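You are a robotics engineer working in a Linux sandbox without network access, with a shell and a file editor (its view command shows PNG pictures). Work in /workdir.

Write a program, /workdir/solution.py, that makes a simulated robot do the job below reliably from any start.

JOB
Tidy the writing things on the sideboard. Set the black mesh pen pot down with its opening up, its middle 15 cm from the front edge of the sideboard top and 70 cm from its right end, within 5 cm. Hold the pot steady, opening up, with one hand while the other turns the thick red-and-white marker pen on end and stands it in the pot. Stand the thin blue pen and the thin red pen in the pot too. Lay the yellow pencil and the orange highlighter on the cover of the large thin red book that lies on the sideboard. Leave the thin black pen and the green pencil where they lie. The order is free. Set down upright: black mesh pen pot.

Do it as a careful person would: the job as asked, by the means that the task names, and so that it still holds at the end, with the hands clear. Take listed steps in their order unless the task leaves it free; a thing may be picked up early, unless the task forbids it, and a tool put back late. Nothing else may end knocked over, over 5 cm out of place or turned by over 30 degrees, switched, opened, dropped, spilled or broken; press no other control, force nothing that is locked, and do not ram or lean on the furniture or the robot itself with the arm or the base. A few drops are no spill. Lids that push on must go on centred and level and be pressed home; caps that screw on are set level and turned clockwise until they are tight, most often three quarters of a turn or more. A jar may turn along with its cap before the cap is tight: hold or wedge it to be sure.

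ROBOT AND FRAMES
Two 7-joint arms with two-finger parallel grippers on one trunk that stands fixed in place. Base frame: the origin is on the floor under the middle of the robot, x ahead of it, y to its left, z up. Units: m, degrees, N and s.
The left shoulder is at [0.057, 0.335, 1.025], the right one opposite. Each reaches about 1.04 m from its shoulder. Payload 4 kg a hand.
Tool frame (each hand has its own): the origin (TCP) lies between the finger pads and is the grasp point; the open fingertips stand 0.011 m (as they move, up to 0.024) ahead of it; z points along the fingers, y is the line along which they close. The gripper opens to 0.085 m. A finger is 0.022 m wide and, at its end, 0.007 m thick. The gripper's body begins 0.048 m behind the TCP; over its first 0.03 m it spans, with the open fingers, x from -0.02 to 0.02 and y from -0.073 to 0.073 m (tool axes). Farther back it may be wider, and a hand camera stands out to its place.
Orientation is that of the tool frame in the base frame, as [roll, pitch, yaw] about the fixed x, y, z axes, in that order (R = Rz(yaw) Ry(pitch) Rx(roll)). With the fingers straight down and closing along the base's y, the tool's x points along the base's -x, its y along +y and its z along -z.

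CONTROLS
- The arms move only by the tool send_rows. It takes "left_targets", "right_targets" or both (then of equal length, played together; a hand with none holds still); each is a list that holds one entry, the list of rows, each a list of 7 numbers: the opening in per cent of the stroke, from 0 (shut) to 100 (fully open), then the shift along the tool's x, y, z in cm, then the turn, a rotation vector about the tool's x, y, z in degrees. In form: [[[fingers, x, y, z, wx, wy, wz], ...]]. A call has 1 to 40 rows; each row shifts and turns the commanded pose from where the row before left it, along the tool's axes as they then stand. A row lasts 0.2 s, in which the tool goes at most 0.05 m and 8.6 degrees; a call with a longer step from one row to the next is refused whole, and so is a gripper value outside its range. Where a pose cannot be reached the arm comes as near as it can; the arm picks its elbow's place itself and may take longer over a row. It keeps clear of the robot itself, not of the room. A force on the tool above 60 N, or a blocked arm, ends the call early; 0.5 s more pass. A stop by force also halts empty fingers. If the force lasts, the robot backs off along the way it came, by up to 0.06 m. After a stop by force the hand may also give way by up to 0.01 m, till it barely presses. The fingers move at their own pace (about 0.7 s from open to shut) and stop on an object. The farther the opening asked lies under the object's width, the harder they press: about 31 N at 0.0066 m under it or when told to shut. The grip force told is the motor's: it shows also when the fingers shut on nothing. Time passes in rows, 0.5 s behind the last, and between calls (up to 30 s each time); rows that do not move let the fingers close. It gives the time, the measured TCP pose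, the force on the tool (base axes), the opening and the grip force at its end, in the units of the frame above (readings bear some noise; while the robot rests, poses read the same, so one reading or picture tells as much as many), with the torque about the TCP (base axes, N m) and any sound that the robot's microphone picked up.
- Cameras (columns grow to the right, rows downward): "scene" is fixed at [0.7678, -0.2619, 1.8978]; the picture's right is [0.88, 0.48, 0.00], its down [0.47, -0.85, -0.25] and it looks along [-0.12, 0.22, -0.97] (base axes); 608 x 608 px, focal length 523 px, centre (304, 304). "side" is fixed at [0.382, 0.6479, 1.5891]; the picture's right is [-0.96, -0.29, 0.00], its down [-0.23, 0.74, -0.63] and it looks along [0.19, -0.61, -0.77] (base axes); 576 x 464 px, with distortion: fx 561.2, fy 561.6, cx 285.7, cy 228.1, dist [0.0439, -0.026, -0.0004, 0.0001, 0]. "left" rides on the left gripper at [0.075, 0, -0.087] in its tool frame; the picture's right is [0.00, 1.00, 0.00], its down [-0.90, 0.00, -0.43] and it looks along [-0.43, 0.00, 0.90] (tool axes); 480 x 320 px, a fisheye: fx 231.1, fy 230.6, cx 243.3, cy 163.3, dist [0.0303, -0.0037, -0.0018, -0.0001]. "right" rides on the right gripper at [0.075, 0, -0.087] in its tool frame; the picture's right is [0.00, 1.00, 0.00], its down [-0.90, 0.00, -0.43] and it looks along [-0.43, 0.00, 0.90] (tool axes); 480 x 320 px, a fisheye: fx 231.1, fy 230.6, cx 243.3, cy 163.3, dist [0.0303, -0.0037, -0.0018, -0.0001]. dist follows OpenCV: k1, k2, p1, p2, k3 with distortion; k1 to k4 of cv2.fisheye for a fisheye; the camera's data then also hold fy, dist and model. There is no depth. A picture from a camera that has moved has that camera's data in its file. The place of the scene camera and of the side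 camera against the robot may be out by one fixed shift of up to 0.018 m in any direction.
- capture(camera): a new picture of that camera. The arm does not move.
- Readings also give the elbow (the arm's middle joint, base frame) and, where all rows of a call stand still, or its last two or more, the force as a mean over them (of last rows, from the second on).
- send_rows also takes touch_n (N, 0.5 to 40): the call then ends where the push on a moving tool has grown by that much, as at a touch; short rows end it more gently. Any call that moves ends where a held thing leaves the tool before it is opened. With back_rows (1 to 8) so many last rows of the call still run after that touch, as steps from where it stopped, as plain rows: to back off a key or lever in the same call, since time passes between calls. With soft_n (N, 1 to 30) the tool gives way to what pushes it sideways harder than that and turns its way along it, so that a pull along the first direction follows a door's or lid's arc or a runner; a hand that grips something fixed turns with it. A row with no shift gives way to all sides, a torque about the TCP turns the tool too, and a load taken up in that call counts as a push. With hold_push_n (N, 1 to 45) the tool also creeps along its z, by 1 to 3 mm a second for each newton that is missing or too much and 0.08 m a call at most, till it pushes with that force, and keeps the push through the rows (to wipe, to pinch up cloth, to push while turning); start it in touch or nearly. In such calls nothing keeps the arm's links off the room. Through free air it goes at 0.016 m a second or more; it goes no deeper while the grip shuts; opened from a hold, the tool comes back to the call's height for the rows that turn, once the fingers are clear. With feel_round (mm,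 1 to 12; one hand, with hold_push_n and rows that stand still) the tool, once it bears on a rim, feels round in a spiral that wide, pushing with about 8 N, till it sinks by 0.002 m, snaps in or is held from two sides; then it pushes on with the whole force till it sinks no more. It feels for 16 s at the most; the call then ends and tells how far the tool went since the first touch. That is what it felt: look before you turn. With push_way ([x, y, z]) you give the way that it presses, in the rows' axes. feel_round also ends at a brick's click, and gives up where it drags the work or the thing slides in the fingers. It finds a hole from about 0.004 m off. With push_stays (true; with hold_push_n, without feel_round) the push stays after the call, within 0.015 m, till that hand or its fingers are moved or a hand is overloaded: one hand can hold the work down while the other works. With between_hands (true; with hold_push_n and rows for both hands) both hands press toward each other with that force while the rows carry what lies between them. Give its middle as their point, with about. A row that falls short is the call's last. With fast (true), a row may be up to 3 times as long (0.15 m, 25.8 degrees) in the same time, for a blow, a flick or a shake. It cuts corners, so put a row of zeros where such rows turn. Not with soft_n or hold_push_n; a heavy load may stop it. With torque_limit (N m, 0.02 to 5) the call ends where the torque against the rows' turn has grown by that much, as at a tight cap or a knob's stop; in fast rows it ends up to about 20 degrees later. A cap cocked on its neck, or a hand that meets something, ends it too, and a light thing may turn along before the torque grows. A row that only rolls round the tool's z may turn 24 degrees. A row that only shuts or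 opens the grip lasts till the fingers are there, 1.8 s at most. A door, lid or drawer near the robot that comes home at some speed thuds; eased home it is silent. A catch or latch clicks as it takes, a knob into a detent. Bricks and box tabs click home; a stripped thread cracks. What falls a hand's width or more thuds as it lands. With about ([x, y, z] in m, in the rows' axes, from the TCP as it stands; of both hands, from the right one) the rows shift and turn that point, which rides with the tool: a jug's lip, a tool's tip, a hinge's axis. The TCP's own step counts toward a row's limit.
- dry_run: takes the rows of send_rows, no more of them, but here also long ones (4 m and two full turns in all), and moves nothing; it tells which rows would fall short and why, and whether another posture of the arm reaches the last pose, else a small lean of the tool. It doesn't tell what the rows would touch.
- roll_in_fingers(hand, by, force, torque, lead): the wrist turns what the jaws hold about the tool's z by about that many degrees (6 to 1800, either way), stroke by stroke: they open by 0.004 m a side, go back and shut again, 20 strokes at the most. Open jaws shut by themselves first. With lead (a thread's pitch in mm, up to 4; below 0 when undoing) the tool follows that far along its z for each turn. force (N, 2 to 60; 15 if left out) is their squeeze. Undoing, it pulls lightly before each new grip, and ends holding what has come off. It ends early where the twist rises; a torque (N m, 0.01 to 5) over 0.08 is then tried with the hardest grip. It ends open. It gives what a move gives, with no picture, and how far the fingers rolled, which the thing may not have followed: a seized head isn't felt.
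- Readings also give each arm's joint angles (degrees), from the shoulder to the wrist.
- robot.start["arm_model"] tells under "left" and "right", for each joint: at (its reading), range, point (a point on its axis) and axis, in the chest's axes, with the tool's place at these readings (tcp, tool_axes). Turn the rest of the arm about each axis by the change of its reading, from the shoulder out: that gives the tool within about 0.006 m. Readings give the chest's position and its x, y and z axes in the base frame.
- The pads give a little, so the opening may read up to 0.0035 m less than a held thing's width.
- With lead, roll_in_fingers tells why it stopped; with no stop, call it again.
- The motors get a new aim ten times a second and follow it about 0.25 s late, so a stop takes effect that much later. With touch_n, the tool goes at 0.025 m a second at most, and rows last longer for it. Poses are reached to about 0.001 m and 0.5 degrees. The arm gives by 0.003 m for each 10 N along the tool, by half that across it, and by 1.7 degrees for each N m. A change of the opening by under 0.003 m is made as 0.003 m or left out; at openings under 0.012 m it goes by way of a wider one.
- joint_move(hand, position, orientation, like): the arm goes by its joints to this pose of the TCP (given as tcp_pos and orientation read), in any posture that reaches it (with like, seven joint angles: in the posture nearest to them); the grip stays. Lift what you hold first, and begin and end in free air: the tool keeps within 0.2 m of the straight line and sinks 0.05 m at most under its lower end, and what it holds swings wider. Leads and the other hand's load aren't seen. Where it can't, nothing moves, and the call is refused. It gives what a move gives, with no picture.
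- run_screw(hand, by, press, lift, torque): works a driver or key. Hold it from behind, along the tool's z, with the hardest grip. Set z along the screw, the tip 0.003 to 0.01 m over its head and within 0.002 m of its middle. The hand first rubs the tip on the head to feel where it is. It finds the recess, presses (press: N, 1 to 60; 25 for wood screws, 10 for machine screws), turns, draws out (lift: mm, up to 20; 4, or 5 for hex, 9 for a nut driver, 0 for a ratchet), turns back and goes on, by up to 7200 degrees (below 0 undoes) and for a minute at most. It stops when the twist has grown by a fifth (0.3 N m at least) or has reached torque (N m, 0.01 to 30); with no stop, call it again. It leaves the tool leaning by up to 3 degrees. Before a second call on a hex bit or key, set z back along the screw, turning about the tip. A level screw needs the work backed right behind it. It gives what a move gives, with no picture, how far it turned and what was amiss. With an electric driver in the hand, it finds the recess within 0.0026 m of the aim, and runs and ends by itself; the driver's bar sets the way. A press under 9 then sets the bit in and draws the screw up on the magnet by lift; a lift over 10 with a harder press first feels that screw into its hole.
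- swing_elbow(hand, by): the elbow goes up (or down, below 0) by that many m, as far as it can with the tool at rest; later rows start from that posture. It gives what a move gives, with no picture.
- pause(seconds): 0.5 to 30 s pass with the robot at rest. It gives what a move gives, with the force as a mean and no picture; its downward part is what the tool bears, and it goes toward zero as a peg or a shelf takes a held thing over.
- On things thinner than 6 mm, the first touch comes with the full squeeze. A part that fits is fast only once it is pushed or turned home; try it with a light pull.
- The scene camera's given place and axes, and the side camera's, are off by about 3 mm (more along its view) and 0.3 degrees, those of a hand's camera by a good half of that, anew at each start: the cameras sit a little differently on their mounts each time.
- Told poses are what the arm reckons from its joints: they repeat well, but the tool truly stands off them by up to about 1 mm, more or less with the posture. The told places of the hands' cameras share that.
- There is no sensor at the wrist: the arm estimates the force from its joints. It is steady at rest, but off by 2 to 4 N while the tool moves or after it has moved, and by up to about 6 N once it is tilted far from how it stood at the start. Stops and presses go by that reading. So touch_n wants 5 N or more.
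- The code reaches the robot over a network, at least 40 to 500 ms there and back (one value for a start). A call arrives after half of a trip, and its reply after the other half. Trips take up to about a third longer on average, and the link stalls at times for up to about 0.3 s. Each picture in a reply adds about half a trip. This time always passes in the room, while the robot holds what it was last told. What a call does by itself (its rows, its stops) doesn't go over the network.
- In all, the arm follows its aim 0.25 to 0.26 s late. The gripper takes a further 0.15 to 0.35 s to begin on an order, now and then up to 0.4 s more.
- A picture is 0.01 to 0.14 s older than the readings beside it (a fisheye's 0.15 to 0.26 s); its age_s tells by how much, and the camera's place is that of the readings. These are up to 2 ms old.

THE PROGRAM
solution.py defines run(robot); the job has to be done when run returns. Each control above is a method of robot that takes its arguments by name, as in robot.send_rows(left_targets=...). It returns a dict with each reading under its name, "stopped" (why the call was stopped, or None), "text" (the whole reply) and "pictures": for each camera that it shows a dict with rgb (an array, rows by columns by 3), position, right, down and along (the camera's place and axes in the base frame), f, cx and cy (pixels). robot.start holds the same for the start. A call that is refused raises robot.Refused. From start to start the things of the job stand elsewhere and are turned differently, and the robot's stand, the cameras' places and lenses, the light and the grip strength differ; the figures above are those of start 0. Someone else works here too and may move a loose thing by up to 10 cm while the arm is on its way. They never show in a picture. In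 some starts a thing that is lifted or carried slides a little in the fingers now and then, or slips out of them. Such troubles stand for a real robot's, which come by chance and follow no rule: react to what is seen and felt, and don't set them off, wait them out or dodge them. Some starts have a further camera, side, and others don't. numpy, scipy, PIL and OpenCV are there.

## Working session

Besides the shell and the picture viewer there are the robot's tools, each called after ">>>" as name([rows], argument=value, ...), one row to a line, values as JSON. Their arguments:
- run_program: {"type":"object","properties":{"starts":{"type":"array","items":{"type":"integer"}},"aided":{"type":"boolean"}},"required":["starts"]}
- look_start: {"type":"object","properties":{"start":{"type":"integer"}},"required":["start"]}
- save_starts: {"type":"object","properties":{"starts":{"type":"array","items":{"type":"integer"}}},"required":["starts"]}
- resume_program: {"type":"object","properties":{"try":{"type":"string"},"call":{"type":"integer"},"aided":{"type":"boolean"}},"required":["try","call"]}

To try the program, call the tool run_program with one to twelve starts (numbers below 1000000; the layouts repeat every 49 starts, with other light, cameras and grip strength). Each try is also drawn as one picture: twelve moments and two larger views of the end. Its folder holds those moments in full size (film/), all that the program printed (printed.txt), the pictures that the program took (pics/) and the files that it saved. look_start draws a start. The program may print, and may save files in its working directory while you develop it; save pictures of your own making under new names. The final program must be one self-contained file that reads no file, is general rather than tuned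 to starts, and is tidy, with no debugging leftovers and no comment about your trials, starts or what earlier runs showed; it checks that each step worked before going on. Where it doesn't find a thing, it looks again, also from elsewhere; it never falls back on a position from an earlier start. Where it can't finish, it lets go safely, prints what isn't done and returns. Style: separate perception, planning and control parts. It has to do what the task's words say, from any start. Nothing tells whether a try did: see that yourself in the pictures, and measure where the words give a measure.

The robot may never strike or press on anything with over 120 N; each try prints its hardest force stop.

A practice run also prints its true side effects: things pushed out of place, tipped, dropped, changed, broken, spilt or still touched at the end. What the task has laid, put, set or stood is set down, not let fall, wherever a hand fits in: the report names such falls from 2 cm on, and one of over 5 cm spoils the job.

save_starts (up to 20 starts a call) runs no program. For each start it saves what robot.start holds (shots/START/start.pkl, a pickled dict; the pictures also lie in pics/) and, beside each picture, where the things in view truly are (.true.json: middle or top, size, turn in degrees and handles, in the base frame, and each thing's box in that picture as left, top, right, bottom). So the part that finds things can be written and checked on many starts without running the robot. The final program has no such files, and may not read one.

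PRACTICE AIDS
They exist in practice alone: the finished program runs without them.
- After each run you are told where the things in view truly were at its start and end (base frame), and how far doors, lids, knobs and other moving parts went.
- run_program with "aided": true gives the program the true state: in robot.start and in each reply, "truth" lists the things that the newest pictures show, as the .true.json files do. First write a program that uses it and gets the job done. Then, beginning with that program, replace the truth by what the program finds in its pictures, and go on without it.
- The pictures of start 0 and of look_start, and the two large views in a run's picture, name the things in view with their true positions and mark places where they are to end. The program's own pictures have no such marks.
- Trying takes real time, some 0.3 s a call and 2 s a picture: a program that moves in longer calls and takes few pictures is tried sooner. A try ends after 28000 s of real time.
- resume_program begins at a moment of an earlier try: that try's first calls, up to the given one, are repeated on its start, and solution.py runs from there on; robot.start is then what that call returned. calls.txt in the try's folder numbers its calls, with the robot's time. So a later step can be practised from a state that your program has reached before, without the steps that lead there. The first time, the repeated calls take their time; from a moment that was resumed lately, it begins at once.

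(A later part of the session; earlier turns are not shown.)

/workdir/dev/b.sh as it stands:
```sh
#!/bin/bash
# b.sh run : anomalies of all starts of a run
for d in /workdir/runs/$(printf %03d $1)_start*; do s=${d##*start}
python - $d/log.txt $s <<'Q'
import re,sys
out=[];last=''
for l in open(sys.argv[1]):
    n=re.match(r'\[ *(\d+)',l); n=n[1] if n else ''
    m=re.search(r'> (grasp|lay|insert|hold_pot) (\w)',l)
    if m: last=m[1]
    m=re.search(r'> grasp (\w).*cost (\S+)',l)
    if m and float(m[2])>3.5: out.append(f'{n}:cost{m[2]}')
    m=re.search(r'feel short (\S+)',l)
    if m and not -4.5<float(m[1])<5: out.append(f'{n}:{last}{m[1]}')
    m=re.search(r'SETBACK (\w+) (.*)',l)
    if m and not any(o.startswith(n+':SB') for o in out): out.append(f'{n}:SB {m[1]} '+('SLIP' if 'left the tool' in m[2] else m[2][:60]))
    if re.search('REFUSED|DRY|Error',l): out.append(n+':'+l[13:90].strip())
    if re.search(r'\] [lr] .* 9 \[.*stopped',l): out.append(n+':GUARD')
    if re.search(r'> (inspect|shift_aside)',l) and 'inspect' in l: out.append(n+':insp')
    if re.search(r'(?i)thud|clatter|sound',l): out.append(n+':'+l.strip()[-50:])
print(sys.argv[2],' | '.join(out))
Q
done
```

>>> run_program(starts=[100,101,103,104,106,108,110,111,112,113,115,116], aided=true)

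```text
start 100: the program ran to its end; ended at 387 s after 188 calls; force stops 0; side effects: none; picture: runs/012_start100/film.png
truly, at the start (base frame, m): pen pot middle [0.707, 0.174, 0.849], turned -19.0 degrees; sideboard top top [0.688, 0.07, 0.8], turned -90.0 degrees; marker pen middle [0.58, -0.04, 0.809], turned 0.0 degrees; pen middle [0.575, 0.336, 0.805], turned -168.0 degrees; pen middle [0.6, 0.28, 0.805], turned 0.0 degrees; pencil middle [0.67, -0.159, 0.804], turned 173.0 degrees; paperback middle [0.68, -0.35, 0.817], turned -63.0 degrees; highlighter middle [0.756, -0.046, 0.808], turned -50.0 degrees
truly, at the end (base frame, m): pen pot middle [0.63, 0.063, 0.849], turned -34.0 degrees; sideboard top top [0.688, 0.07, 0.8], turned -90.0 degrees; marker pen middle [0.643, 0.072, 0.87], turned -132.0 degrees; pen middle [0.63, 0.056, 0.863], turned 143.0 degrees; pen middle [0.617, 0.063, 0.864], turned -114.0 degrees; pencil middle [0.679, -0.331, 0.826], turned 143.0 degrees; paperback middle [0.68, -0.35, 0.817], turned -61.0 degrees; highlighter middle [0.666, -0.388, 0.83], turned -51.0 degrees; paperback middle [0.68, -0.35, 0.806], turned 54.0 degrees
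truly, parts that move: top sideboard drawer slides from 0 (shut) to 308 (open) mm: 0 at the start, 0 to 0 on the way, 0 at the end
Setback: the left hand has no way to go on
The writing things are tidied.
cpu 54 calls 188 goal [0.629 0.067] depth 0.418 len 1.402

start 101: the program ran to its end; ended at 365 s after 175 calls; force stops 0; side effects: none; picture: runs/012_start101/film.png
truly, at the start (base frame, m): pen pot middle [0.708, 0.176, 0.849], turned -3.0 degrees; sideboard top top [0.688, 0.02, 0.8], turned -90.0 degrees; marker pen middle [0.568, -0.094, 0.809], turned -37.0 degrees; pen middle [0.57, 0.3, 0.805], turned 0.0 degrees; pen middle [0.604, 0.209, 0.805], turned 124.0 degrees; pencil middle [0.687, -0.132, 0.804], turned -94.0 degrees; paperback middle [0.68, -0.4, 0.817], turned -63.0 degrees; highlighter middle [0.774, -0.074, 0.808], turned 107.0 degrees
truly, at the end (base frame, m): pen pot middle [0.63, 0.018, 0.849], turned -40.0 degrees; sideboard top top [0.688, 0.02, 0.8], turned -90.0 degrees; marker pen middle [0.64, 0.028, 0.869], turned 47.0 degrees; pen middle [0.63, 0.007, 0.864], turned -25.0 degrees; pen middle [0.633, 0.045, 0.874], turned 33.0 degrees; pencil middle [0.71, -0.4, 0.826], turned -94.0 degrees; paperback middle [0.68, -0.4, 0.817], turned -62.0 degrees; highlighter middle [0.662, -0.384, 0.83], turned 107.0 degrees
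The writing things are tidied.
cpu 48 calls 175 goal [0.63  0.017] depth 0.417 len 1.394

start 103: the program ran to its end; ended at 341 s after 181 calls; force stops 0; side effects: none; picture: runs/012_start103/film.png
truly, at the start (base frame, m): pen pot middle [0.72, 0.18, 0.849], turned -90.0 degrees; sideboard top top [0.688, 0.07, 0.8], turned -90.0 degrees; marker pen middle [0.568, -0.028, 0.809], turned -29.0 degrees; pen middle [0.57, 0.35, 0.805], turned 0.0 degrees; pen middle [0.589, 0.276, 0.805], turned -9.0 degrees; pencil middle [0.497, -0.218, 0.804], turned 87.0 degrees; paperback middle [0.68, -0.35, 0.817], turned -63.0 degrees; highlighter middle [0.761, -0.042, 0.808], turned -177.0 degrees
truly, at the end (base frame, m): pen pot middle [0.63, 0.068, 0.849], turned -104.0 degrees; sideboard top top [0.688, 0.07, 0.8], turned -90.0 degrees; marker pen middle [0.64, 0.074, 0.867], turned 49.0 degrees; pen middle [0.626, 0.053, 0.864], turned -41.0 degrees; pen middle [0.618, 0.063, 0.863], turned -94.0 degrees; pencil middle [0.647, -0.356, 0.826], turned 87.0 degrees; paperback middle [0.68, -0.35, 0.817], turned -66.0 degrees; highlighter middle [0.709, -0.307, 0.83], turned 121.0 degrees; paperback middle [0.68, -0.35, 0.806], turned -131.0 degrees
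truly, parts that move: top sideboard drawer slides from 0 (shut) to 308 (open) mm: 0 at the start, 0 to 0 on the way, 0 at the end; right sideboard door turns from 0 (shut) to 108 (open) degrees: 0 at the start, 0 to 0 on the way, 0 at the end
The writing things are tidied.
cpu 50 calls 181 goal [0.627 0.071] depth 0.421 len 1.398

start 104: the program ran to its end; ended at 350 s after 181 calls; force stops 0; side effects: none; picture: runs/012_start104/film.png
truly, at the start (base frame, m): pen pot middle [0.72, 0.18, 0.849], turned -90.0 degrees; sideboard top top [0.688, 0.07, 0.8], turned -90.0 degrees; marker pen middle [0.564, -0.021, 0.809], turned -163.0 degrees; pen middle [0.57, 0.35, 0.805], turned 0.0 degrees; pen middle [0.6, 0.28, 0.805], turned 0.0 degrees; pencil middle [0.565, -0.164, 0.804], turned -2.0 degrees; paperback middle [0.68, -0.35, 0.817], turned -63.0 degrees; highlighter middle [0.706, -0.116, 0.808], turned -74.0 degrees; paperback middle [0.68, -0.35, 0.806], turned 76.0 degrees
truly, at the end (base frame, m): pen pot middle [0.629, 0.068, 0.849], turned -105.0 degrees; sideboard top top [0.688, 0.07, 0.8], turned -90.0 degrees; marker pen middle [0.635, 0.07, 0.865], turned 47.0 degrees; pen middle [0.636, 0.044, 0.872], turned -89.0 degrees; pen middle [0.616, 0.057, 0.864], turned -75.0 degrees; pencil middle [0.675, -0.326, 0.826], turned -47.0 degrees; paperback middle [0.68, -0.35, 0.817], turned -60.0 degrees; highlighter middle [0.651, -0.373, 0.83], turned -69.0 degrees; paperback middle [0.68, -0.35, 0.806], turned 21.0 degrees
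truly, parts that move: top sideboard drawer slides from 0 (shut) to 308 (open) mm: 0 at the start, 0 to 0 on the way, 0 at the end; right sideboard door turns from 0 (shut) to 108 (open) degrees: 0 at the start, 0 to 0 on the way, 0 at the end
The writing things are tidied.
cpu 51 calls 181 goal [0.628 0.069] depth 0.420 len 1.402

start 106: the program ran to its end; ended at 390 s after 176 calls; force stops 0; side effects: none; picture: runs/012_start106/film.png
truly, at the start (base frame, m): pen pot middle [0.702, 0.18, 0.849], turned -90.0 degrees; sideboard top top [0.688, 0.07, 0.8], turned -90.0 degrees; marker pen middle [0.562, -0.04, 0.809], turned 0.0 degrees; pen middle [0.552, 0.35, 0.805], turned 0.0 degrees; pen middle [0.582, 0.247, 0.805], turned -7.0 degrees; pencil middle [0.556, -0.098, 0.804], turned 176.0 degrees; paperback middle [0.68, -0.35, 0.817], turned -63.0 degrees; highlighter middle [0.532, 0.048, 0.808], turned -104.0 degrees
truly, at the end (base frame, m): pen pot middle [0.628, 0.07, 0.849], turned -120.0 degrees; sideboard top top [0.688, 0.07, 0.8], turned -90.0 degrees; marker pen middle [0.636, 0.083, 0.869], turned -115.0 degrees; pen middle [0.626, 0.06, 0.864], turned -42.0 degrees; pen middle [0.613, 0.07, 0.864], turned -115.0 degrees; pencil middle [0.679, -0.31, 0.826], turned 146.0 degrees; paperback middle [0.68, -0.35, 0.817], turned -60.0 degrees; highlighter middle [0.655, -0.395, 0.83], turned -105.0 degrees; paperback middle [0.68, -0.35, 0.806], turned 40.0 degrees
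truly, parts that move: top sideboard drawer slides from 0 (shut) to 308 (open) mm: 0 at the start, 0 to 0 on the way, 0 at the end
The writing things are tidied.
cpu 48 calls 176 goal [0.625 0.073] depth 0.420 len 1.396

start 108: the program ran to its end; ended at 363 s after 190 calls; force stops 0; side effects: none; picture: runs/012_start108/film.png
truly, at the start (base frame, m): pen pot middle [0.76, 0.19, 0.849], turned -22.0 degrees; sideboard top top [0.738, 0.07, 0.8], turned -90.0 degrees; marker pen middle [0.607, -0.04, 0.809], turned -5.0 degrees; pen middle [0.626, 0.401, 0.805], turned 110.0 degrees; pen middle [0.65, 0.28, 0.805], turned 0.0 degrees; pencil middle [0.767, -0.15, 0.804], turned -165.0 degrees; paperback middle [0.73, -0.35, 0.817], turned -63.0 degrees; highlighter middle [0.815, 0.056, 0.808], turned -90.0 degrees
truly, at the end (base frame, m): pen pot middle [0.679, 0.068, 0.849], turned -22.0 degrees; sideboard top top [0.738, 0.07, 0.8], turned -90.0 degrees; marker pen middle [0.686, 0.08, 0.869], turned -131.0 degrees; pen middle [0.667, 0.068, 0.863], turned -64.0 degrees; pen middle [0.708, 0.056, 0.875], turned -46.0 degrees; pencil middle [0.734, -0.326, 0.826], turned -133.0 degrees; paperback middle [0.73, -0.35, 0.817], turned -67.0 degrees; highlighter middle [0.762, -0.369, 0.83], turned -120.0 degrees
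truly, parts that move: top sideboard drawer slides from 0 (shut) to 308 (open) mm: 0 at the start, 0 to 0 on the way, 0 at the end
The writing things are tidied.
cpu 49 calls 190 goal [0.679 0.067] depth 0.419 len 1.397

start 110: the program ran to its end; ended at 317 s after 174 calls; force stops 0; side effects: none; picture: runs/012_start110/film.png
truly, at the start (base frame, m): pen pot middle [0.705, 0.234, 0.849], turned 83.0 degrees; sideboard top top [0.638, 0.07, 0.8], turned -90.0 degrees; marker pen middle [0.547, -0.04, 0.809], turned 0.0 degrees; pen middle [0.537, 0.35, 0.805], turned 0.0 degrees; pen middle [0.551, 0.251, 0.805], turned -90.0 degrees; pencil middle [0.69, -0.154, 0.804], turned -177.0 degrees; paperback middle [0.63, -0.35, 0.817], turned -63.0 degrees; highlighter middle [0.592, -0.102, 0.808], turned -18.0 degrees
truly, at the end (base frame, m): pen pot middle [0.579, 0.068, 0.849], turned 55.0 degrees; sideboard top top [0.638, 0.07, 0.8], turned -90.0 degrees; marker pen middle [0.59, 0.082, 0.87], turned -110.0 degrees; pen middle [0.584, 0.066, 0.863], turned -2.0 degrees; pen middle [0.588, 0.052, 0.866], turned -166.0 degrees; pencil middle [0.633, -0.33, 0.826], turned 138.0 degrees; paperback middle [0.63, -0.35, 0.817], turned -66.0 degrees; highlighter middle [0.642, -0.285, 0.83], turned -33.0 degrees; paperback middle [0.63, -0.35, 0.806], turned -116.0 degrees
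truly, parts that move: top sideboard drawer slides from 0 (shut) to 308 (open) mm: 0 at the start, 0 to 0 on the way, 0 at the end
The writing things are tidied.
cpu 50 calls 174 goal [0.578 0.07 ] depth 0.416 len 1.394

start 111: the program ran to its end; ended at 338 s after 190 calls; force stops 0; side effects: none; picture: runs/012_start111/film.png
truly, at the start (base frame, m): pen pot middle [0.703, 0.18, 0.849], turned -90.0 degrees; sideboard top top [0.688, 0.07, 0.8], turned -90.0 degrees; marker pen middle [0.564, -0.032, 0.809], turned 148.0 degrees; pen middle [0.553, 0.35, 0.805], turned 0.0 degrees; pen middle [0.583, 0.28, 0.805], turned 0.0 degrees; pencil middle [0.698, -0.094, 0.804], turned 108.0 degrees; paperback middle [0.68, -0.35, 0.817], turned -63.0 degrees; highlighter middle [0.802, 0.135, 0.808], turned 61.0 degrees; paperback middle [0.68, -0.35, 0.806], turned 76.0 degrees
truly, at the end (base frame, m): pen pot middle [0.63, 0.069, 0.849], turned -95.0 degrees; sideboard top top [0.688, 0.07, 0.8], turned -90.0 degrees; marker pen middle [0.632, 0.081, 0.868], turned -138.0 degrees; pen middle [0.618, 0.065, 0.864], turned 141.0 degrees; pen middle [0.642, 0.05, 0.87], turned -89.0 degrees; pencil middle [0.698, -0.351, 0.826], turned 107.0 degrees; paperback middle [0.68, -0.35, 0.817], turned -60.0 degrees; highlighter middle [0.651, -0.373, 0.83], turned 92.0 degrees; paperback middle [0.68, -0.35, 0.806], turned 31.0 degrees
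The writing things are tidied.
cpu 50 calls 189 goal [0.627 0.074] depth 0.420 len 1.393

start 112: the program ran to its end; ended at 353 s after 194 calls; force stops 0; side effects: none; picture: runs/012_start112/film.png
truly, at the start (base frame, m): pen pot middle [0.657, 0.248, 0.849], turned -143.0 degrees; sideboard top top [0.638, 0.12, 0.8], turned -90.0 degrees; marker pen middle [0.53, 0.026, 0.809], turned 0.0 degrees; pen middle [0.52, 0.416, 0.805], turned 0.0 degrees; pen middle [0.548, 0.318, 0.805], turned 62.0 degrees; pencil middle [0.649, -0.017, 0.804], turned -1.0 degrees; paperback middle [0.63, -0.3, 0.817], turned -63.0 degrees; highlighter middle [0.7, 0.053, 0.808], turned -43.0 degrees
truly, at the end (base frame, m): pen pot middle [0.579, 0.12, 0.849], turned -158.0 degrees; sideboard top top [0.638, 0.12, 0.8], turned -90.0 degrees; marker pen middle [0.589, 0.132, 0.869], turned -119.0 degrees; pen middle [0.583, 0.113, 0.863], turned -14.0 degrees; pen middle [0.589, 0.101, 0.869], turned -9.0 degrees; pencil middle [0.625, -0.275, 0.826], turned -46.0 degrees; paperback middle [0.63, -0.3, 0.817], turned -61.0 degrees; highlighter middle [0.615, -0.325, 0.83], turned -56.0 degrees; paperback middle [0.63, -0.3, 0.806], turned 34.0 degrees
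truly, parts that move: top sideboard drawer slides from 0 (shut) to 308 (open) mm: 0 at the start, 0 to 0 on the way, 0 at the end
Setback: stopped in row 5 (left hand): the held thing left the tool; the commanded pose is now the measured one
The writing things are tidied.
cpu 55 calls 194 goal [0.578 0.119] depth 0.419 len 1.391

start 113: the program ran to its end; ended at 344 s after 172 calls; force stops 0; side effects: none; picture: runs/012_start113/film.png
truly, at the start (base frame, m): pen pot middle [0.739, 0.265, 0.849], turned 104.0 degrees; sideboard top top [0.688, 0.07, 0.8], turned -90.0 degrees; marker pen middle [0.592, -0.04, 0.809], turned 0.0 degrees; pen middle [0.582, 0.35, 0.805], turned 0.0 degrees; pen middle [0.605, 0.289, 0.805], turned -178.0 degrees; pencil middle [0.618, -0.093, 0.804], turned 4.0 degrees; paperback middle [0.68, -0.35, 0.817], turned -63.0 degrees; highlighter middle [0.788, -0.106, 0.808], turned -49.0 degrees
truly, at the end (base frame, m): pen pot middle [0.628, 0.066, 0.849], turned 75.0 degrees; sideboard top top [0.688, 0.07, 0.8], turned -90.0 degrees; marker pen middle [0.639, 0.078, 0.87], turned -120.0 degrees; pen middle [0.633, 0.057, 0.864], turned -2.0 degrees; pen middle [0.628, 0.067, 0.866], turned 139.0 degrees; pencil middle [0.674, -0.326, 0.826], turned -41.0 degrees; paperback middle [0.68, -0.35, 0.817], turned -65.0 degrees; highlighter middle [0.695, -0.312, 0.83], turned -48.0 degrees; paperback middle [0.68, -0.35, 0.806], turned -121.0 degrees
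truly, parts that move: top sideboard drawer slides from 0 (shut) to 308 (open) mm: 0 at the start, 0 to 0 on the way, 0 at the end
The writing things are tidied.
cpu 46 calls 172 goal [0.628 0.065] depth 0.422 len 1.402

start 115: the program ran to its end; ended at 362 s after 180 calls; force stops 0; side effects: none; picture: runs/012_start115/film.png
truly, at the start (base frame, m): pen pot middle [0.72, 0.238, 0.849], turned -90.0 degrees; sideboard top top [0.688, 0.12, 0.8], turned -90.0 degrees; marker pen middle [0.611, 0.005, 0.809], turned 168.0 degrees; pen middle [0.57, 0.408, 0.805], turned 0.0 degrees; pen middle [0.6, 0.338, 0.805], turned 0.0 degrees; pencil middle [0.484, -0.077, 0.804], turned -91.0 degrees; paperback middle [0.68, -0.3, 0.817], turned -63.0 degrees; highlighter middle [0.764, 0.064, 0.808], turned 7.0 degrees
truly, at the end (base frame, m): pen pot middle [0.631, 0.116, 0.849], turned -89.0 degrees; sideboard top top [0.688, 0.12, 0.8], turned -90.0 degrees; marker pen middle [0.64, 0.129, 0.87], turned 64.0 degrees; pen middle [0.634, 0.104, 0.864], turned -11.0 degrees; pen middle [0.62, 0.105, 0.864], turned -70.0 degrees; pencil middle [0.651, -0.3, 0.826], turned -91.0 degrees; paperback middle [0.68, -0.3, 0.817], turned -66.0 degrees; highlighter middle [0.71, -0.299, 0.83], turned -53.0 degrees
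truly, parts that move: top sideboard drawer slides from 0 (shut) to 308 (open) mm: 0 at the start, 0 to 0 on the way, 0 at the end; middle sideboard drawer slides from 0 (shut) to 308 (open) mm: 0 at the start, 0 to 0 on the way, 0 at the end
The writing things are tidied.
cpu 48 calls 180 goal [0.629 0.118] depth 0.418 len 1.400

start 116: the program ran to its end; ended at 318 s after 179 calls; force stops 0; side effects: none; picture: runs/012_start116/film.png
truly, at the start (base frame, m): pen pot middle [0.706, 0.202, 0.849], turned -62.0 degrees; sideboard top top [0.688, 0.07, 0.8], turned -90.0 degrees; marker pen middle [0.58, -0.026, 0.809], turned 0.0 degrees; pen middle [0.57, 0.364, 0.805], turned 0.0 degrees; pen middle [0.6, 0.294, 0.805], turned 0.0 degrees; pencil middle [0.562, -0.137, 0.804], turned 176.0 degrees; paperback middle [0.68, -0.35, 0.817], turned -63.0 degrees; highlighter middle [0.725, -0.084, 0.808], turned 31.0 degrees
truly, at the end (base frame, m): pen pot middle [0.628, 0.067, 0.849], turned -76.0 degrees; sideboard top top [0.688, 0.07, 0.8], turned -90.0 degrees; marker pen middle [0.64, 0.077, 0.869], turned -127.0 degrees; pen middle [0.631, 0.06, 0.863], turned -23.0 degrees; pen middle [0.63, 0.086, 0.874], turned -23.0 degrees; pencil middle [0.681, -0.313, 0.826], turned 145.0 degrees; paperback middle [0.68, -0.35, 0.817], turned -63.0 degrees; highlighter middle [0.68, -0.409, 0.83], turned 30.0 degrees; paperback middle [0.68, -0.35, 0.806], turned 87.0 degrees
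truly, parts that move: top sideboard drawer slides from 0 (shut) to 308 (open) mm: 0 at the start, 0 to 0 on the way, 0 at the end
The writing things are tidied.
cpu 51 calls 179 goal [0.626 0.07 ] depth 0.419 len 1.396
```

```bash
cd /workdir && ls && ls dev && dev/b.sh 12 2>&1 | head -150
```

```text
__pycache__
dev
pics
runs
shots
solution.py
src
start0
a.txt
b.sh
b.txt
brief.sh
build.sh
common.py
ends.py
evglobal.py
evheld.py
evlying.py
evsurvey.py
explib.py
f1.txt
f2.txt
f3.txt
fake.py
iktest.py
lib.py
log.sh
m0.png
m1.png
m2.png
m3.png
m4.png
masktest.py
mont.py
o0.png
o1.png
plantest.py
potstats.py
prof.py
ptest.py
recorder.py
show.py
sub.py
survey_only.py
tmp.py
v.png
100 112:SB pick the left hand has no way to go on | 182:insp
101 68:hold_pot15.0 | 169:insp
103 175:insp
104 175:insp
106 163:insert-4.6 | 170:insp
108 184:insp
110 168:insp
111 132:insert-5.2 | 170:insert-5.8 | 175:REFUSED joint_move it found no way there; nothing moved | 183:insp
112 151:SB grasp SLIP | 188:insp
113 166:insp
115 174:insp
116 173:insp
```

```bash
cd /workdir && cat src/00_head.py src/10_geometry.py
```

```text
"""Tidy the writing things on the sideboard.

The file has four parts: geometry and the robot's shape, perception, planning and control.
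Lengths are in metres, angles in degrees, and places in the robot's base frame.
"""
import copy
import itertools
from dataclasses import dataclass, field, replace
from functools import partial

import cv2
import numpy as np
from scipy.optimize import least_squares
from scipy.spatial import cKDTree
from scipy.spatial.transform import Rotation

# ======================================================================================
# The job and the shapes of its things
# ======================================================================================

POT_FROM_FRONT = 0.15
POT_FROM_RIGHT = 0.70

TOP_HEIGHT = 0.80
WITHIN_REACH = (0.55, 0.85, -0.45, 0.45)
POT_RADIUS = 0.040
POT_INNER_RADIUS = 0.0365
POT_HEIGHT = 0.098
POT_FLOOR = 0.006
BOOK_SIZE = (0.20, 0.26)
BOOK_TOP = 0.022
PLANT_HEIGHT = 0.25


@dataclass(frozen=True)
class Kind:
    """A pen-shaped thing. Its bands are (colour, from, to) along the axis, measured from the middle."""
    length: float
    radius: float
    bands: tuple


def ballpoint(colour):
    return Kind(0.142, 0.005, ((colour, -0.060, 0.021), ("dark", 0.021, 0.053)))


def pencil(colour):
    return Kind(0.172, 0.004, ((colour, -0.067, 0.067),))


KINDS = {
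    "marker": Kind(0.135, 0.0085, (("white", -0.059, 0.020), ("red", 0.023, 0.066), ("red", -0.0675, -0.059))),
    "blue pen": ballpoint("blue"),
    "red pen": ballpoint("red"),
    "black pen": Kind(0.142, 0.005, (("dark", -0.056, 0.056),)),
    "yellow pencil": pencil("yellow"),
    "green pencil": pencil("green"),
    "highlighter": Kind(0.122, 0.0085, (("orange", -0.051, 0.061), ("white", -0.060, -0.052))),
}
FOR_THE_BOOK = ("yellow pencil", "highlighter")
THIN_PENS = ("blue pen", "red pen")
FOR_THE_POT = ("marker", *THIN_PENS)
HANDS = ("left", "right")
OTHER = {"left": "right", "right": "left"}


# ======================================================================================
# Geometry, the robot's shape and the model of the sideboard
# ======================================================================================

UP = np.array([0.0, 0.0, 1.0])
AHEAD = np.array([1.0, 0.0, 0.0])
LEFTWARD = np.array([0.0, 1.0, 0.0])
FINGERS_DOWN = np.diag([1.0, -1.0, -1.0])

STROKE = 0.085
PAD_HALF_WIDTH = 0.011
PAD_THICKNESS = 0.007
PAD_SPHERES = 24
WRIST_BEHIND_TCP = 0.309


def unit(vectors):
    return vectors / (np.linalg.norm(vectors, axis=-1, keepdims=True) + 1e-12)


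def heading(degrees):
    angle = np.radians(degrees)
    return np.stack([np.cos(angle), np.sin(angle), 0 * angle], -1)


def bearing(vector):
    return float(np.degrees(np.arctan2(vector[1], vector[0])))


def wrapped(degrees):
    return (degrees + 180) % 360 - 180


def turn(axis, degrees):
    return Rotation.from_rotvec(np.radians(degrees) * np.asarray(axis)).as_matrix()


def angle_between(first, second):
    return float(np.degrees(np.arccos(np.clip((np.trace(first.T @ second) - 1) / 2, -1, 1))))


def level_distance(first, second):
    return float(np.linalg.norm((first - second)[:2]))


def plane_grid(low, high, z, step):
    xs, ys = np.meshgrid(np.arange(low[0], high[0], step), np.arange(low[1], high[1], step), indexing="ij")
    return np.dstack([xs, ys, np.full_like(xs, z)])


def tool_axes(yaw, tilt):
    """The camera's side faces yaw, and the fingers swing from straight down toward it by tilt."""
    return turn(UP, yaw) @ turn(LEFTWARD, -tilt) @ FINGERS_DOWN


@dataclass(frozen=True)
class Pose:
    position: np.ndarray
    axes: np.ndarray

    def to_base(self, points):
        return self.position + points @ self.axes.T

    def to_tool(self, points):
        return (points - self.position) @ self.axes

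    def shifted(self, shift):
        return Pose(self.position + shift, self.axes)

    def backed(self, distance):
        return self.shifted(-distance * self.axes[:, 2])

    def yaw_and_lean(self):
        """The orientation as a turn about the vertical and a lean that turns with it."""
        rotation = Rotation.from_matrix(self.axes @ FINGERS_DOWN)
        _, _, z, w = rotation.as_quat()
        yaw = 2 * np.arctan2(z, w)
        return np.degrees(yaw), (Rotation.from_rotvec(-yaw * UP) * rotation).as_rotvec()


def blend(start, end, fractions, long_way=False):
    """Orientations between those of two poses. What the hand holds level stays level."""
    (yaw_a, lean_a), (yaw_b, lean_b) = start.yaw_and_lean(), end.yaw_and_lean()
    change = wrapped(yaw_b - yaw_a)
    if long_way:
        change -= np.copysign(360, change)
    part = np.asarray(fractions)[:, None]
    yaws = Rotation.from_rotvec(np.radians(yaw_a + part * change) * UP)
    return (yaws * Rotation.from_rotvec(lean_a + part * (lean_b - lean_a))).as_matrix() @ FINGERS_DOWN


def leg(start, end, step=0.03, via=None, long_way=False):
    """Poses from just after start to end, each one row from the last; straight, or curved toward via."""
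    middle = (start.position + end.position) / 2 if via is None else via
    control = 2 * middle - (start.position + end.position) / 2
    speed = 2 * max(np.linalg.norm(control - start.position), np.linalg.norm(end.position - control))
    coarse = blend(start, end, np.linspace(0, 1, 9), long_way)
    turning = 8 * max(angle_between(a, b) for a, b in zip(coarse, coarse[1:]))
    count = max(1, int(np.ceil(max(speed / step, turning / min(6.0, 300 * step)))))
    t = np.arange(1, count + 1)[:, None] / count
    positions = (1 - t) ** 2 * start.position + 2 * t * (1 - t) * control + t ** 2 * end.position
    return [Pose(p, axes) for p, axes in zip(positions, blend(start, end, t[:, 0], long_way))]


def fingertip_lead(opening):
    """How far the fingertips stand ahead of the TCP."""
    return float(np.interp(opening, (0.0, 0.017, 0.026, 0.043, 0.06, STROKE),
                           (0.0239, 0.0241, 0.0238, 0.0218, 0.0185, 0.0108)))


def fingertip_drop(axes, opening):
    """How far the lowest corner of the fingers lies under the TCP."""
    corner = (PAD_HALF_WIDTH, opening / 2 + PAD_THICKNESS)
    return float(np.abs(axes[2, :2]) @ corner - axes[2, 2] * fingertip_lead(opening))


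def hand_spheres(opening):
    """The hand as rows of (x, y, z, radius) in the tool frame; the pads come first."""
    half, tip = opening / 2, fingertip_lead(opening)
    knuckle = np.array([0, np.interp(opening, (0, STROKE), (0.054, 0.064)),
                        np.interp(opening, (0, STROKE), (-0.063, -0.084)), 0.012])
    joint = np.array([0, half + 0.024, tip - 0.045, 0.012])
    pad = [(x, half + 0.0035, tip - back, 0.0038) for x in (-0.0075, 0, 0.0075)
           for back in (0.0035, 0.012, 0.021, 0.030)]
    links = [joint + (knuckle - joint) * t for t in (0, 0.25, 0.5, 0.75, 1)]
    links += [(x, half + 0.007, tip - back, 0.006) for x in (-0.004, 0.004) for back in (0.016, 0.024, 0.032)]
    links += [(x, half + 0.008, tip - 0.044, 0.009) for x in (-0.007, 0.007)]
    links += [(x, (half + 0.018) / 2, (tip - 0.12) / 2, 0.011) for x in (-0.009, 0.009)]
    links += [(0, 0.018, -0.069, 0.023), (0, 0.036, -0.085, 0.016), (0.057, 0.028, -0.152, 0.025)]
    body = [(0.081, 0, -0.099, 0.019), (0.053, 0, -0.115, 0.013), (-0.042, 0, -0.101, 0.023)]
    body += [(0, 0, z, 0.040) for z in (-0.118, -0.145, -0.175, -0.205, -0.235)] + [(0, 0, -0.27, 0.046)]
    mirror = np.array([1, -1, 1, 1])
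    return np.vstack([pad, np.array(pad) * mirror, links, np.array(links) * mirror, body])


def placed(spheres, poses):
    """Spheres given in the tool frame, at each of the poses."""
    centres = np.array([pose.position for pose in poses])[:, None] + \
        spheres[:, :3] @ np.array([pose.axes.T for pose in poses])
    return np.dstack([centres, np.broadcast_to(spheres[:, 3], centres.shape[:2])])


class Arm:
    """Kinematics of one arm, to foresee the postures through which a path takes it."""

    def __init__(self, model, chest_position, chest_axes):
        chest = Pose(np.array(chest_position), np.array(chest_axes).T)
        self.readings = np.array(model["at"])
        self.limits = np.array(model["range"])
        self.points = chest.to_base(np.array(model["point"]))
        self.joint_axes = unit(np.array(model["axis"]) @ chest.axes.T)
        self.tool = Pose(chest.to_base(np.array(model["tcp"])), chest.axes @ np.array(model["tool_axes"]).T)
        self.shoulder = self.points[1]

    def forward(self, joints):
        turns = Rotation.from_rotvec(self.joint_axes * np.radians(joints - self.readings)[:, None]).as_matrix()
        rotation, shift = np.eye(3), np.zeros(3)
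        points, axes = np.empty((7, 3)), np.empty((7, 3))
        for i in range(7):
            points[i], axes[i] = rotation @ self.points[i] + shift, rotation @ self.joint_axes[i]
            rotation = rotation @ turns[i]
            shift = points[i] - rotation @ self.points[i]
        return Pose(rotation @ self.tool.position + shift, rotation @ self.tool.axes), points, axes

    def stretch(self, pose):
        """The distance from the shoulder to the wrist."""
        return float(np.linalg.norm(pose.backed(WRIST_BEHIND_TCP).position - self.shoulder))

    def follow(self, joints, path, reserve):
        """The postures along a path, by least joint motion; None if a joint comes within reserve of its limit."""
        postures = []
        for target in path:
            for _ in range(12):
                pose, points, axes = self.forward(joints)
                twist = target.axes @ pose.axes.T
                spin = (twist - twist.T)[(2, 0, 1), (1, 2, 0)] / 2
                error = np.concatenate([target.position - pose.position, spin])
                if np.abs(error).max() < 0.001:
                    break
                jacobian = np.vstack([np.cross(axes, pose.position - points).T, axes.T])
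                step = jacobian.T @ np.linalg.solve(jacobian @ jacobian.T + 0.0004 * np.eye(6), error)
                joints = joints + np.degrees(step)
            spare = np.minimum(joints - self.limits[:, 0], self.limits[:, 1] - joints)
            if np.abs(error).max() > 0.003 or spare.min() < reserve:
                return None
            postures.append(joints)
        return postures

    def link_spheres(self, joints):
        _, points, _ = self.forward(joints)
        upper = np.linspace(points[1], points[3], 9)
        fore = np.linspace(points[3], points[5], 8)[1:]
        return np.column_stack([np.vstack([upper, fore]), [0.056] * 8 + [0.068] + [0.05] * 6 + [0.058]])

    def spheres(self, joints, opening):
        return np.vstack([self.link_spheres(joints), placed(hand_spheres(opening), [self.forward(joints)[0]])[0]])


@dataclass(frozen=True)
class Rod:
    """A pen-shaped thing, in the base frame or, while it is held, in the tool frame."""
    name: str
    centre: np.ndarray
    axis: np.ndarray

    @property
    def kind(self):
        return KINDS[self.name]

    def points(self, count):
        return self.centre + np.linspace(-0.5, 0.5, count)[:, None] * self.kind.length * self.axis

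    def spheres(self, count=15):
        return np.column_stack([self.points(count), np.full(count, self.kind.radius)])

    def distance(self, points):
        offset = points - self.centre
        reach = self.kind.length / 2 - self.kind.radius / 2
        along = np.clip(offset @ self.axis, -reach, reach)[..., None]
        return np.linalg.norm(offset - along * self.axis, axis=-1) - self.kind.radius

    def offset_from(self, other):
        """How far this thing's ends are from those of another, whichever way round that lies."""
        ends, others = self.points(2), other.points(2)
        return min(np.linalg.norm(ends - others[::way], axis=1).max() for way in (1, -1))

    def to_tool(self, pose):
        return Rod(self.name, pose.to_tool(self.centre), self.axis @ pose.axes)

    def to_base(self, pose):
        return Rod(self.name, pose.to_base(self.centre), pose.axes @ self.axis)


@dataclass(frozen=True)
class Book:
    """The middle of the red cover and the direction of its long side."""
    centre: np.ndarray
    axis: np.ndarray

    def margin(self, points):
        """How far inside the cover's outline the points are."""
        offset = points - self.centre
        return np.minimum(BOOK_SIZE[1] / 2 - np.abs(offset @ self.axis),
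                          BOOK_SIZE[0] / 2 - np.abs(offset @ np.cross(UP, self.axis)))


@dataclass
class World:
    """The sideboard's top and what is known to be on it. A wall stands behind it and one to its left."""
    front: float
    back: float
    right: float
    left: float
    pot: np.ndarray = None
    book: Book = None
    lying: dict = field(default_factory=dict)
    standing: dict = field(default_factory=dict)
    plant: np.ndarray = field(default_factory=lambda: np.empty((0, 2)))

    @property
    def pot_goal(self):
        return np.array([self.front + POT_FROM_FRONT, self.right + POT_FROM_RIGHT, TOP_HEIGHT])

    def margin(self, points):
        """How far inside the top's outline the points are."""
        x, y = points[..., 0], points[..., 1]
        return np.minimum.reduce([x - self.front, self.back - x, y - self.right, self.left - y])

    def at_rest(self, kind, places, axes):
        """Centres and axes of things that lie over these places: on the top, on the book or against its edge."""
        centres = np.column_stack([places[:, :2], np.full(len(places), TOP_HEIGHT + kind.radius)])
        if self.book is None:
            return centres, axes
        along = np.linspace(-0.5, 0.5, 21)[:, None] * kind.length
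        over = self.book.margin(centres[:, None] + along * axes[:, None]) > 0
        on_book = over[:, 10]
        slope = np.where(on_book, 0, BOOK_TOP / (kind.length * (1.001 - over.mean(1))))
        slope *= over[:, -1].astype(float) - over[:, 0]
        centres[:, 2] += np.where(on_book, BOOK_TOP, np.abs(slope) * kind.length / 2)
        return centres, unit(axes + slope[:, None] * UP)

    def can_bear(self, kind, centres, axes):
        """Whether things of this kind can lie there: with their middle on the top and their ends off the wall."""
        rearmost = centres[:, 0] + np.abs(axes[:, 0]) * kind.length / 2
        return (self.margin(centres) > 0.004) & (rearmost < self.back - kind.radius - 0.008)

    def is_on_book(self, name):
        rod = self.lying.get(name)
        return rod is not None and self.book is not None and self.book.margin(rod.points(2)).min() > 0.003

    def without(self, name):
        return replace(self, lying={key: rod for key, rod in self.lying.items() if key != name})

    def without_pot(self):
        return replace(self, pot=None, standing={})

    def move_pot(self, foot):
        self.standing = {name: replace(rod, centre=rod.centre + foot - self.pot) for name, rod in self.standing.items()}
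        self.pot = foot

    def with_pot_at(self, foot):
        world = replace(self)
        world.move_pot(foot)
        return world

    def is_taken(self, rod):
        """Whether another thing is known to lie where this one seems to."""
        others = (other for other in self.lying.values() if other.name != rod.name)
        return any(np.mean(other.distance(rod.points(15)) < 0) > 0.3 for other in others)

    def tall_spheres(self):
        """The pot, what stands in it and the plant, which hide the top from a camera."""
        spheres = [(*place, TOP_HEIGHT + share * PLANT_HEIGHT, 0.035) for place in self.plant for share in (0.3, 0.6)]
        if self.pot is not None:
            spheres += [(*(self.pot + z * UP), POT_RADIUS) for z in (0.015, 0.05, 0.085)]
        return np.vstack([np.reshape(spheres, (-1, 4))] + [rod.spheres() for rod in self.standing.values()])

    def covering_spheres(self):
        """The tall things and the books."""
        if self.book is None:
            return self.tall_spheres()
        across = np.cross(UP, self.book.axis)
        centres = [self.book.centre + a * self.book.axis + b * across
                   for a in np.linspace(-0.12, 0.12, 7) for b in np.linspace(-0.09, 0.09, 5)]
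        return np.vstack([self.tall_spheres(), np.column_stack([centres, np.full(len(centres), 0.04)])])

    def bare_wood(self):
        """Points on the top beside the book."""
        points = plane_grid((self.front + 0.01, self.right), (self.back - 0.02, self.left), TOP_HEIGHT, 0.012).reshape(-1, 3)
        return points if self.book is None else points[self.book.margin(points) < -0.03]

    def clearance(self, spheres, resting=None):
        """The least room around the spheres of each row, beyond the margin that each obstacle is given.

        The spheres picked by resting may come down on the top or the book, and the others close over it.
        """
        points, radii = spheres[..., :3], spheres[..., 3]
        height = points[..., 2] - TOP_HEIGHT
        support = height - 0.003
        if self.book is not None:
            support = np.minimum(support, np.maximum(-self.book.margin(points) - 0.003, height - BOOK_TOP - 0.003))
        if resting is not None:
            support[support >= radii] = 1.0
            support[..., resting] = 1.0
        gaps = [support, self.back - points[..., 0] - 0.006, self.left - points[..., 1] - 0.01]
        gaps += [rod.distance(points) - 0.002 for rod in (*self.lying.values(), *self.standing.values())]
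        if self.pot is not None:
            beside = np.linalg.norm(points[..., :2] - self.pot[:2], axis=-1) - POT_RADIUS
            gaps.append(np.hypot(np.maximum(beside, 0), np.maximum(height - POT_HEIGHT, 0)) - 0.003)
        if len(self.plant):
            beside = cKDTree(self.plant).query(points[..., :2], distance_upper_bound=0.2)[0]
            gaps.append(np.maximum(beside - 0.015, height - PLANT_HEIGHT))
        return (np.minimum.reduce(gaps) - radii).min(-1)
```

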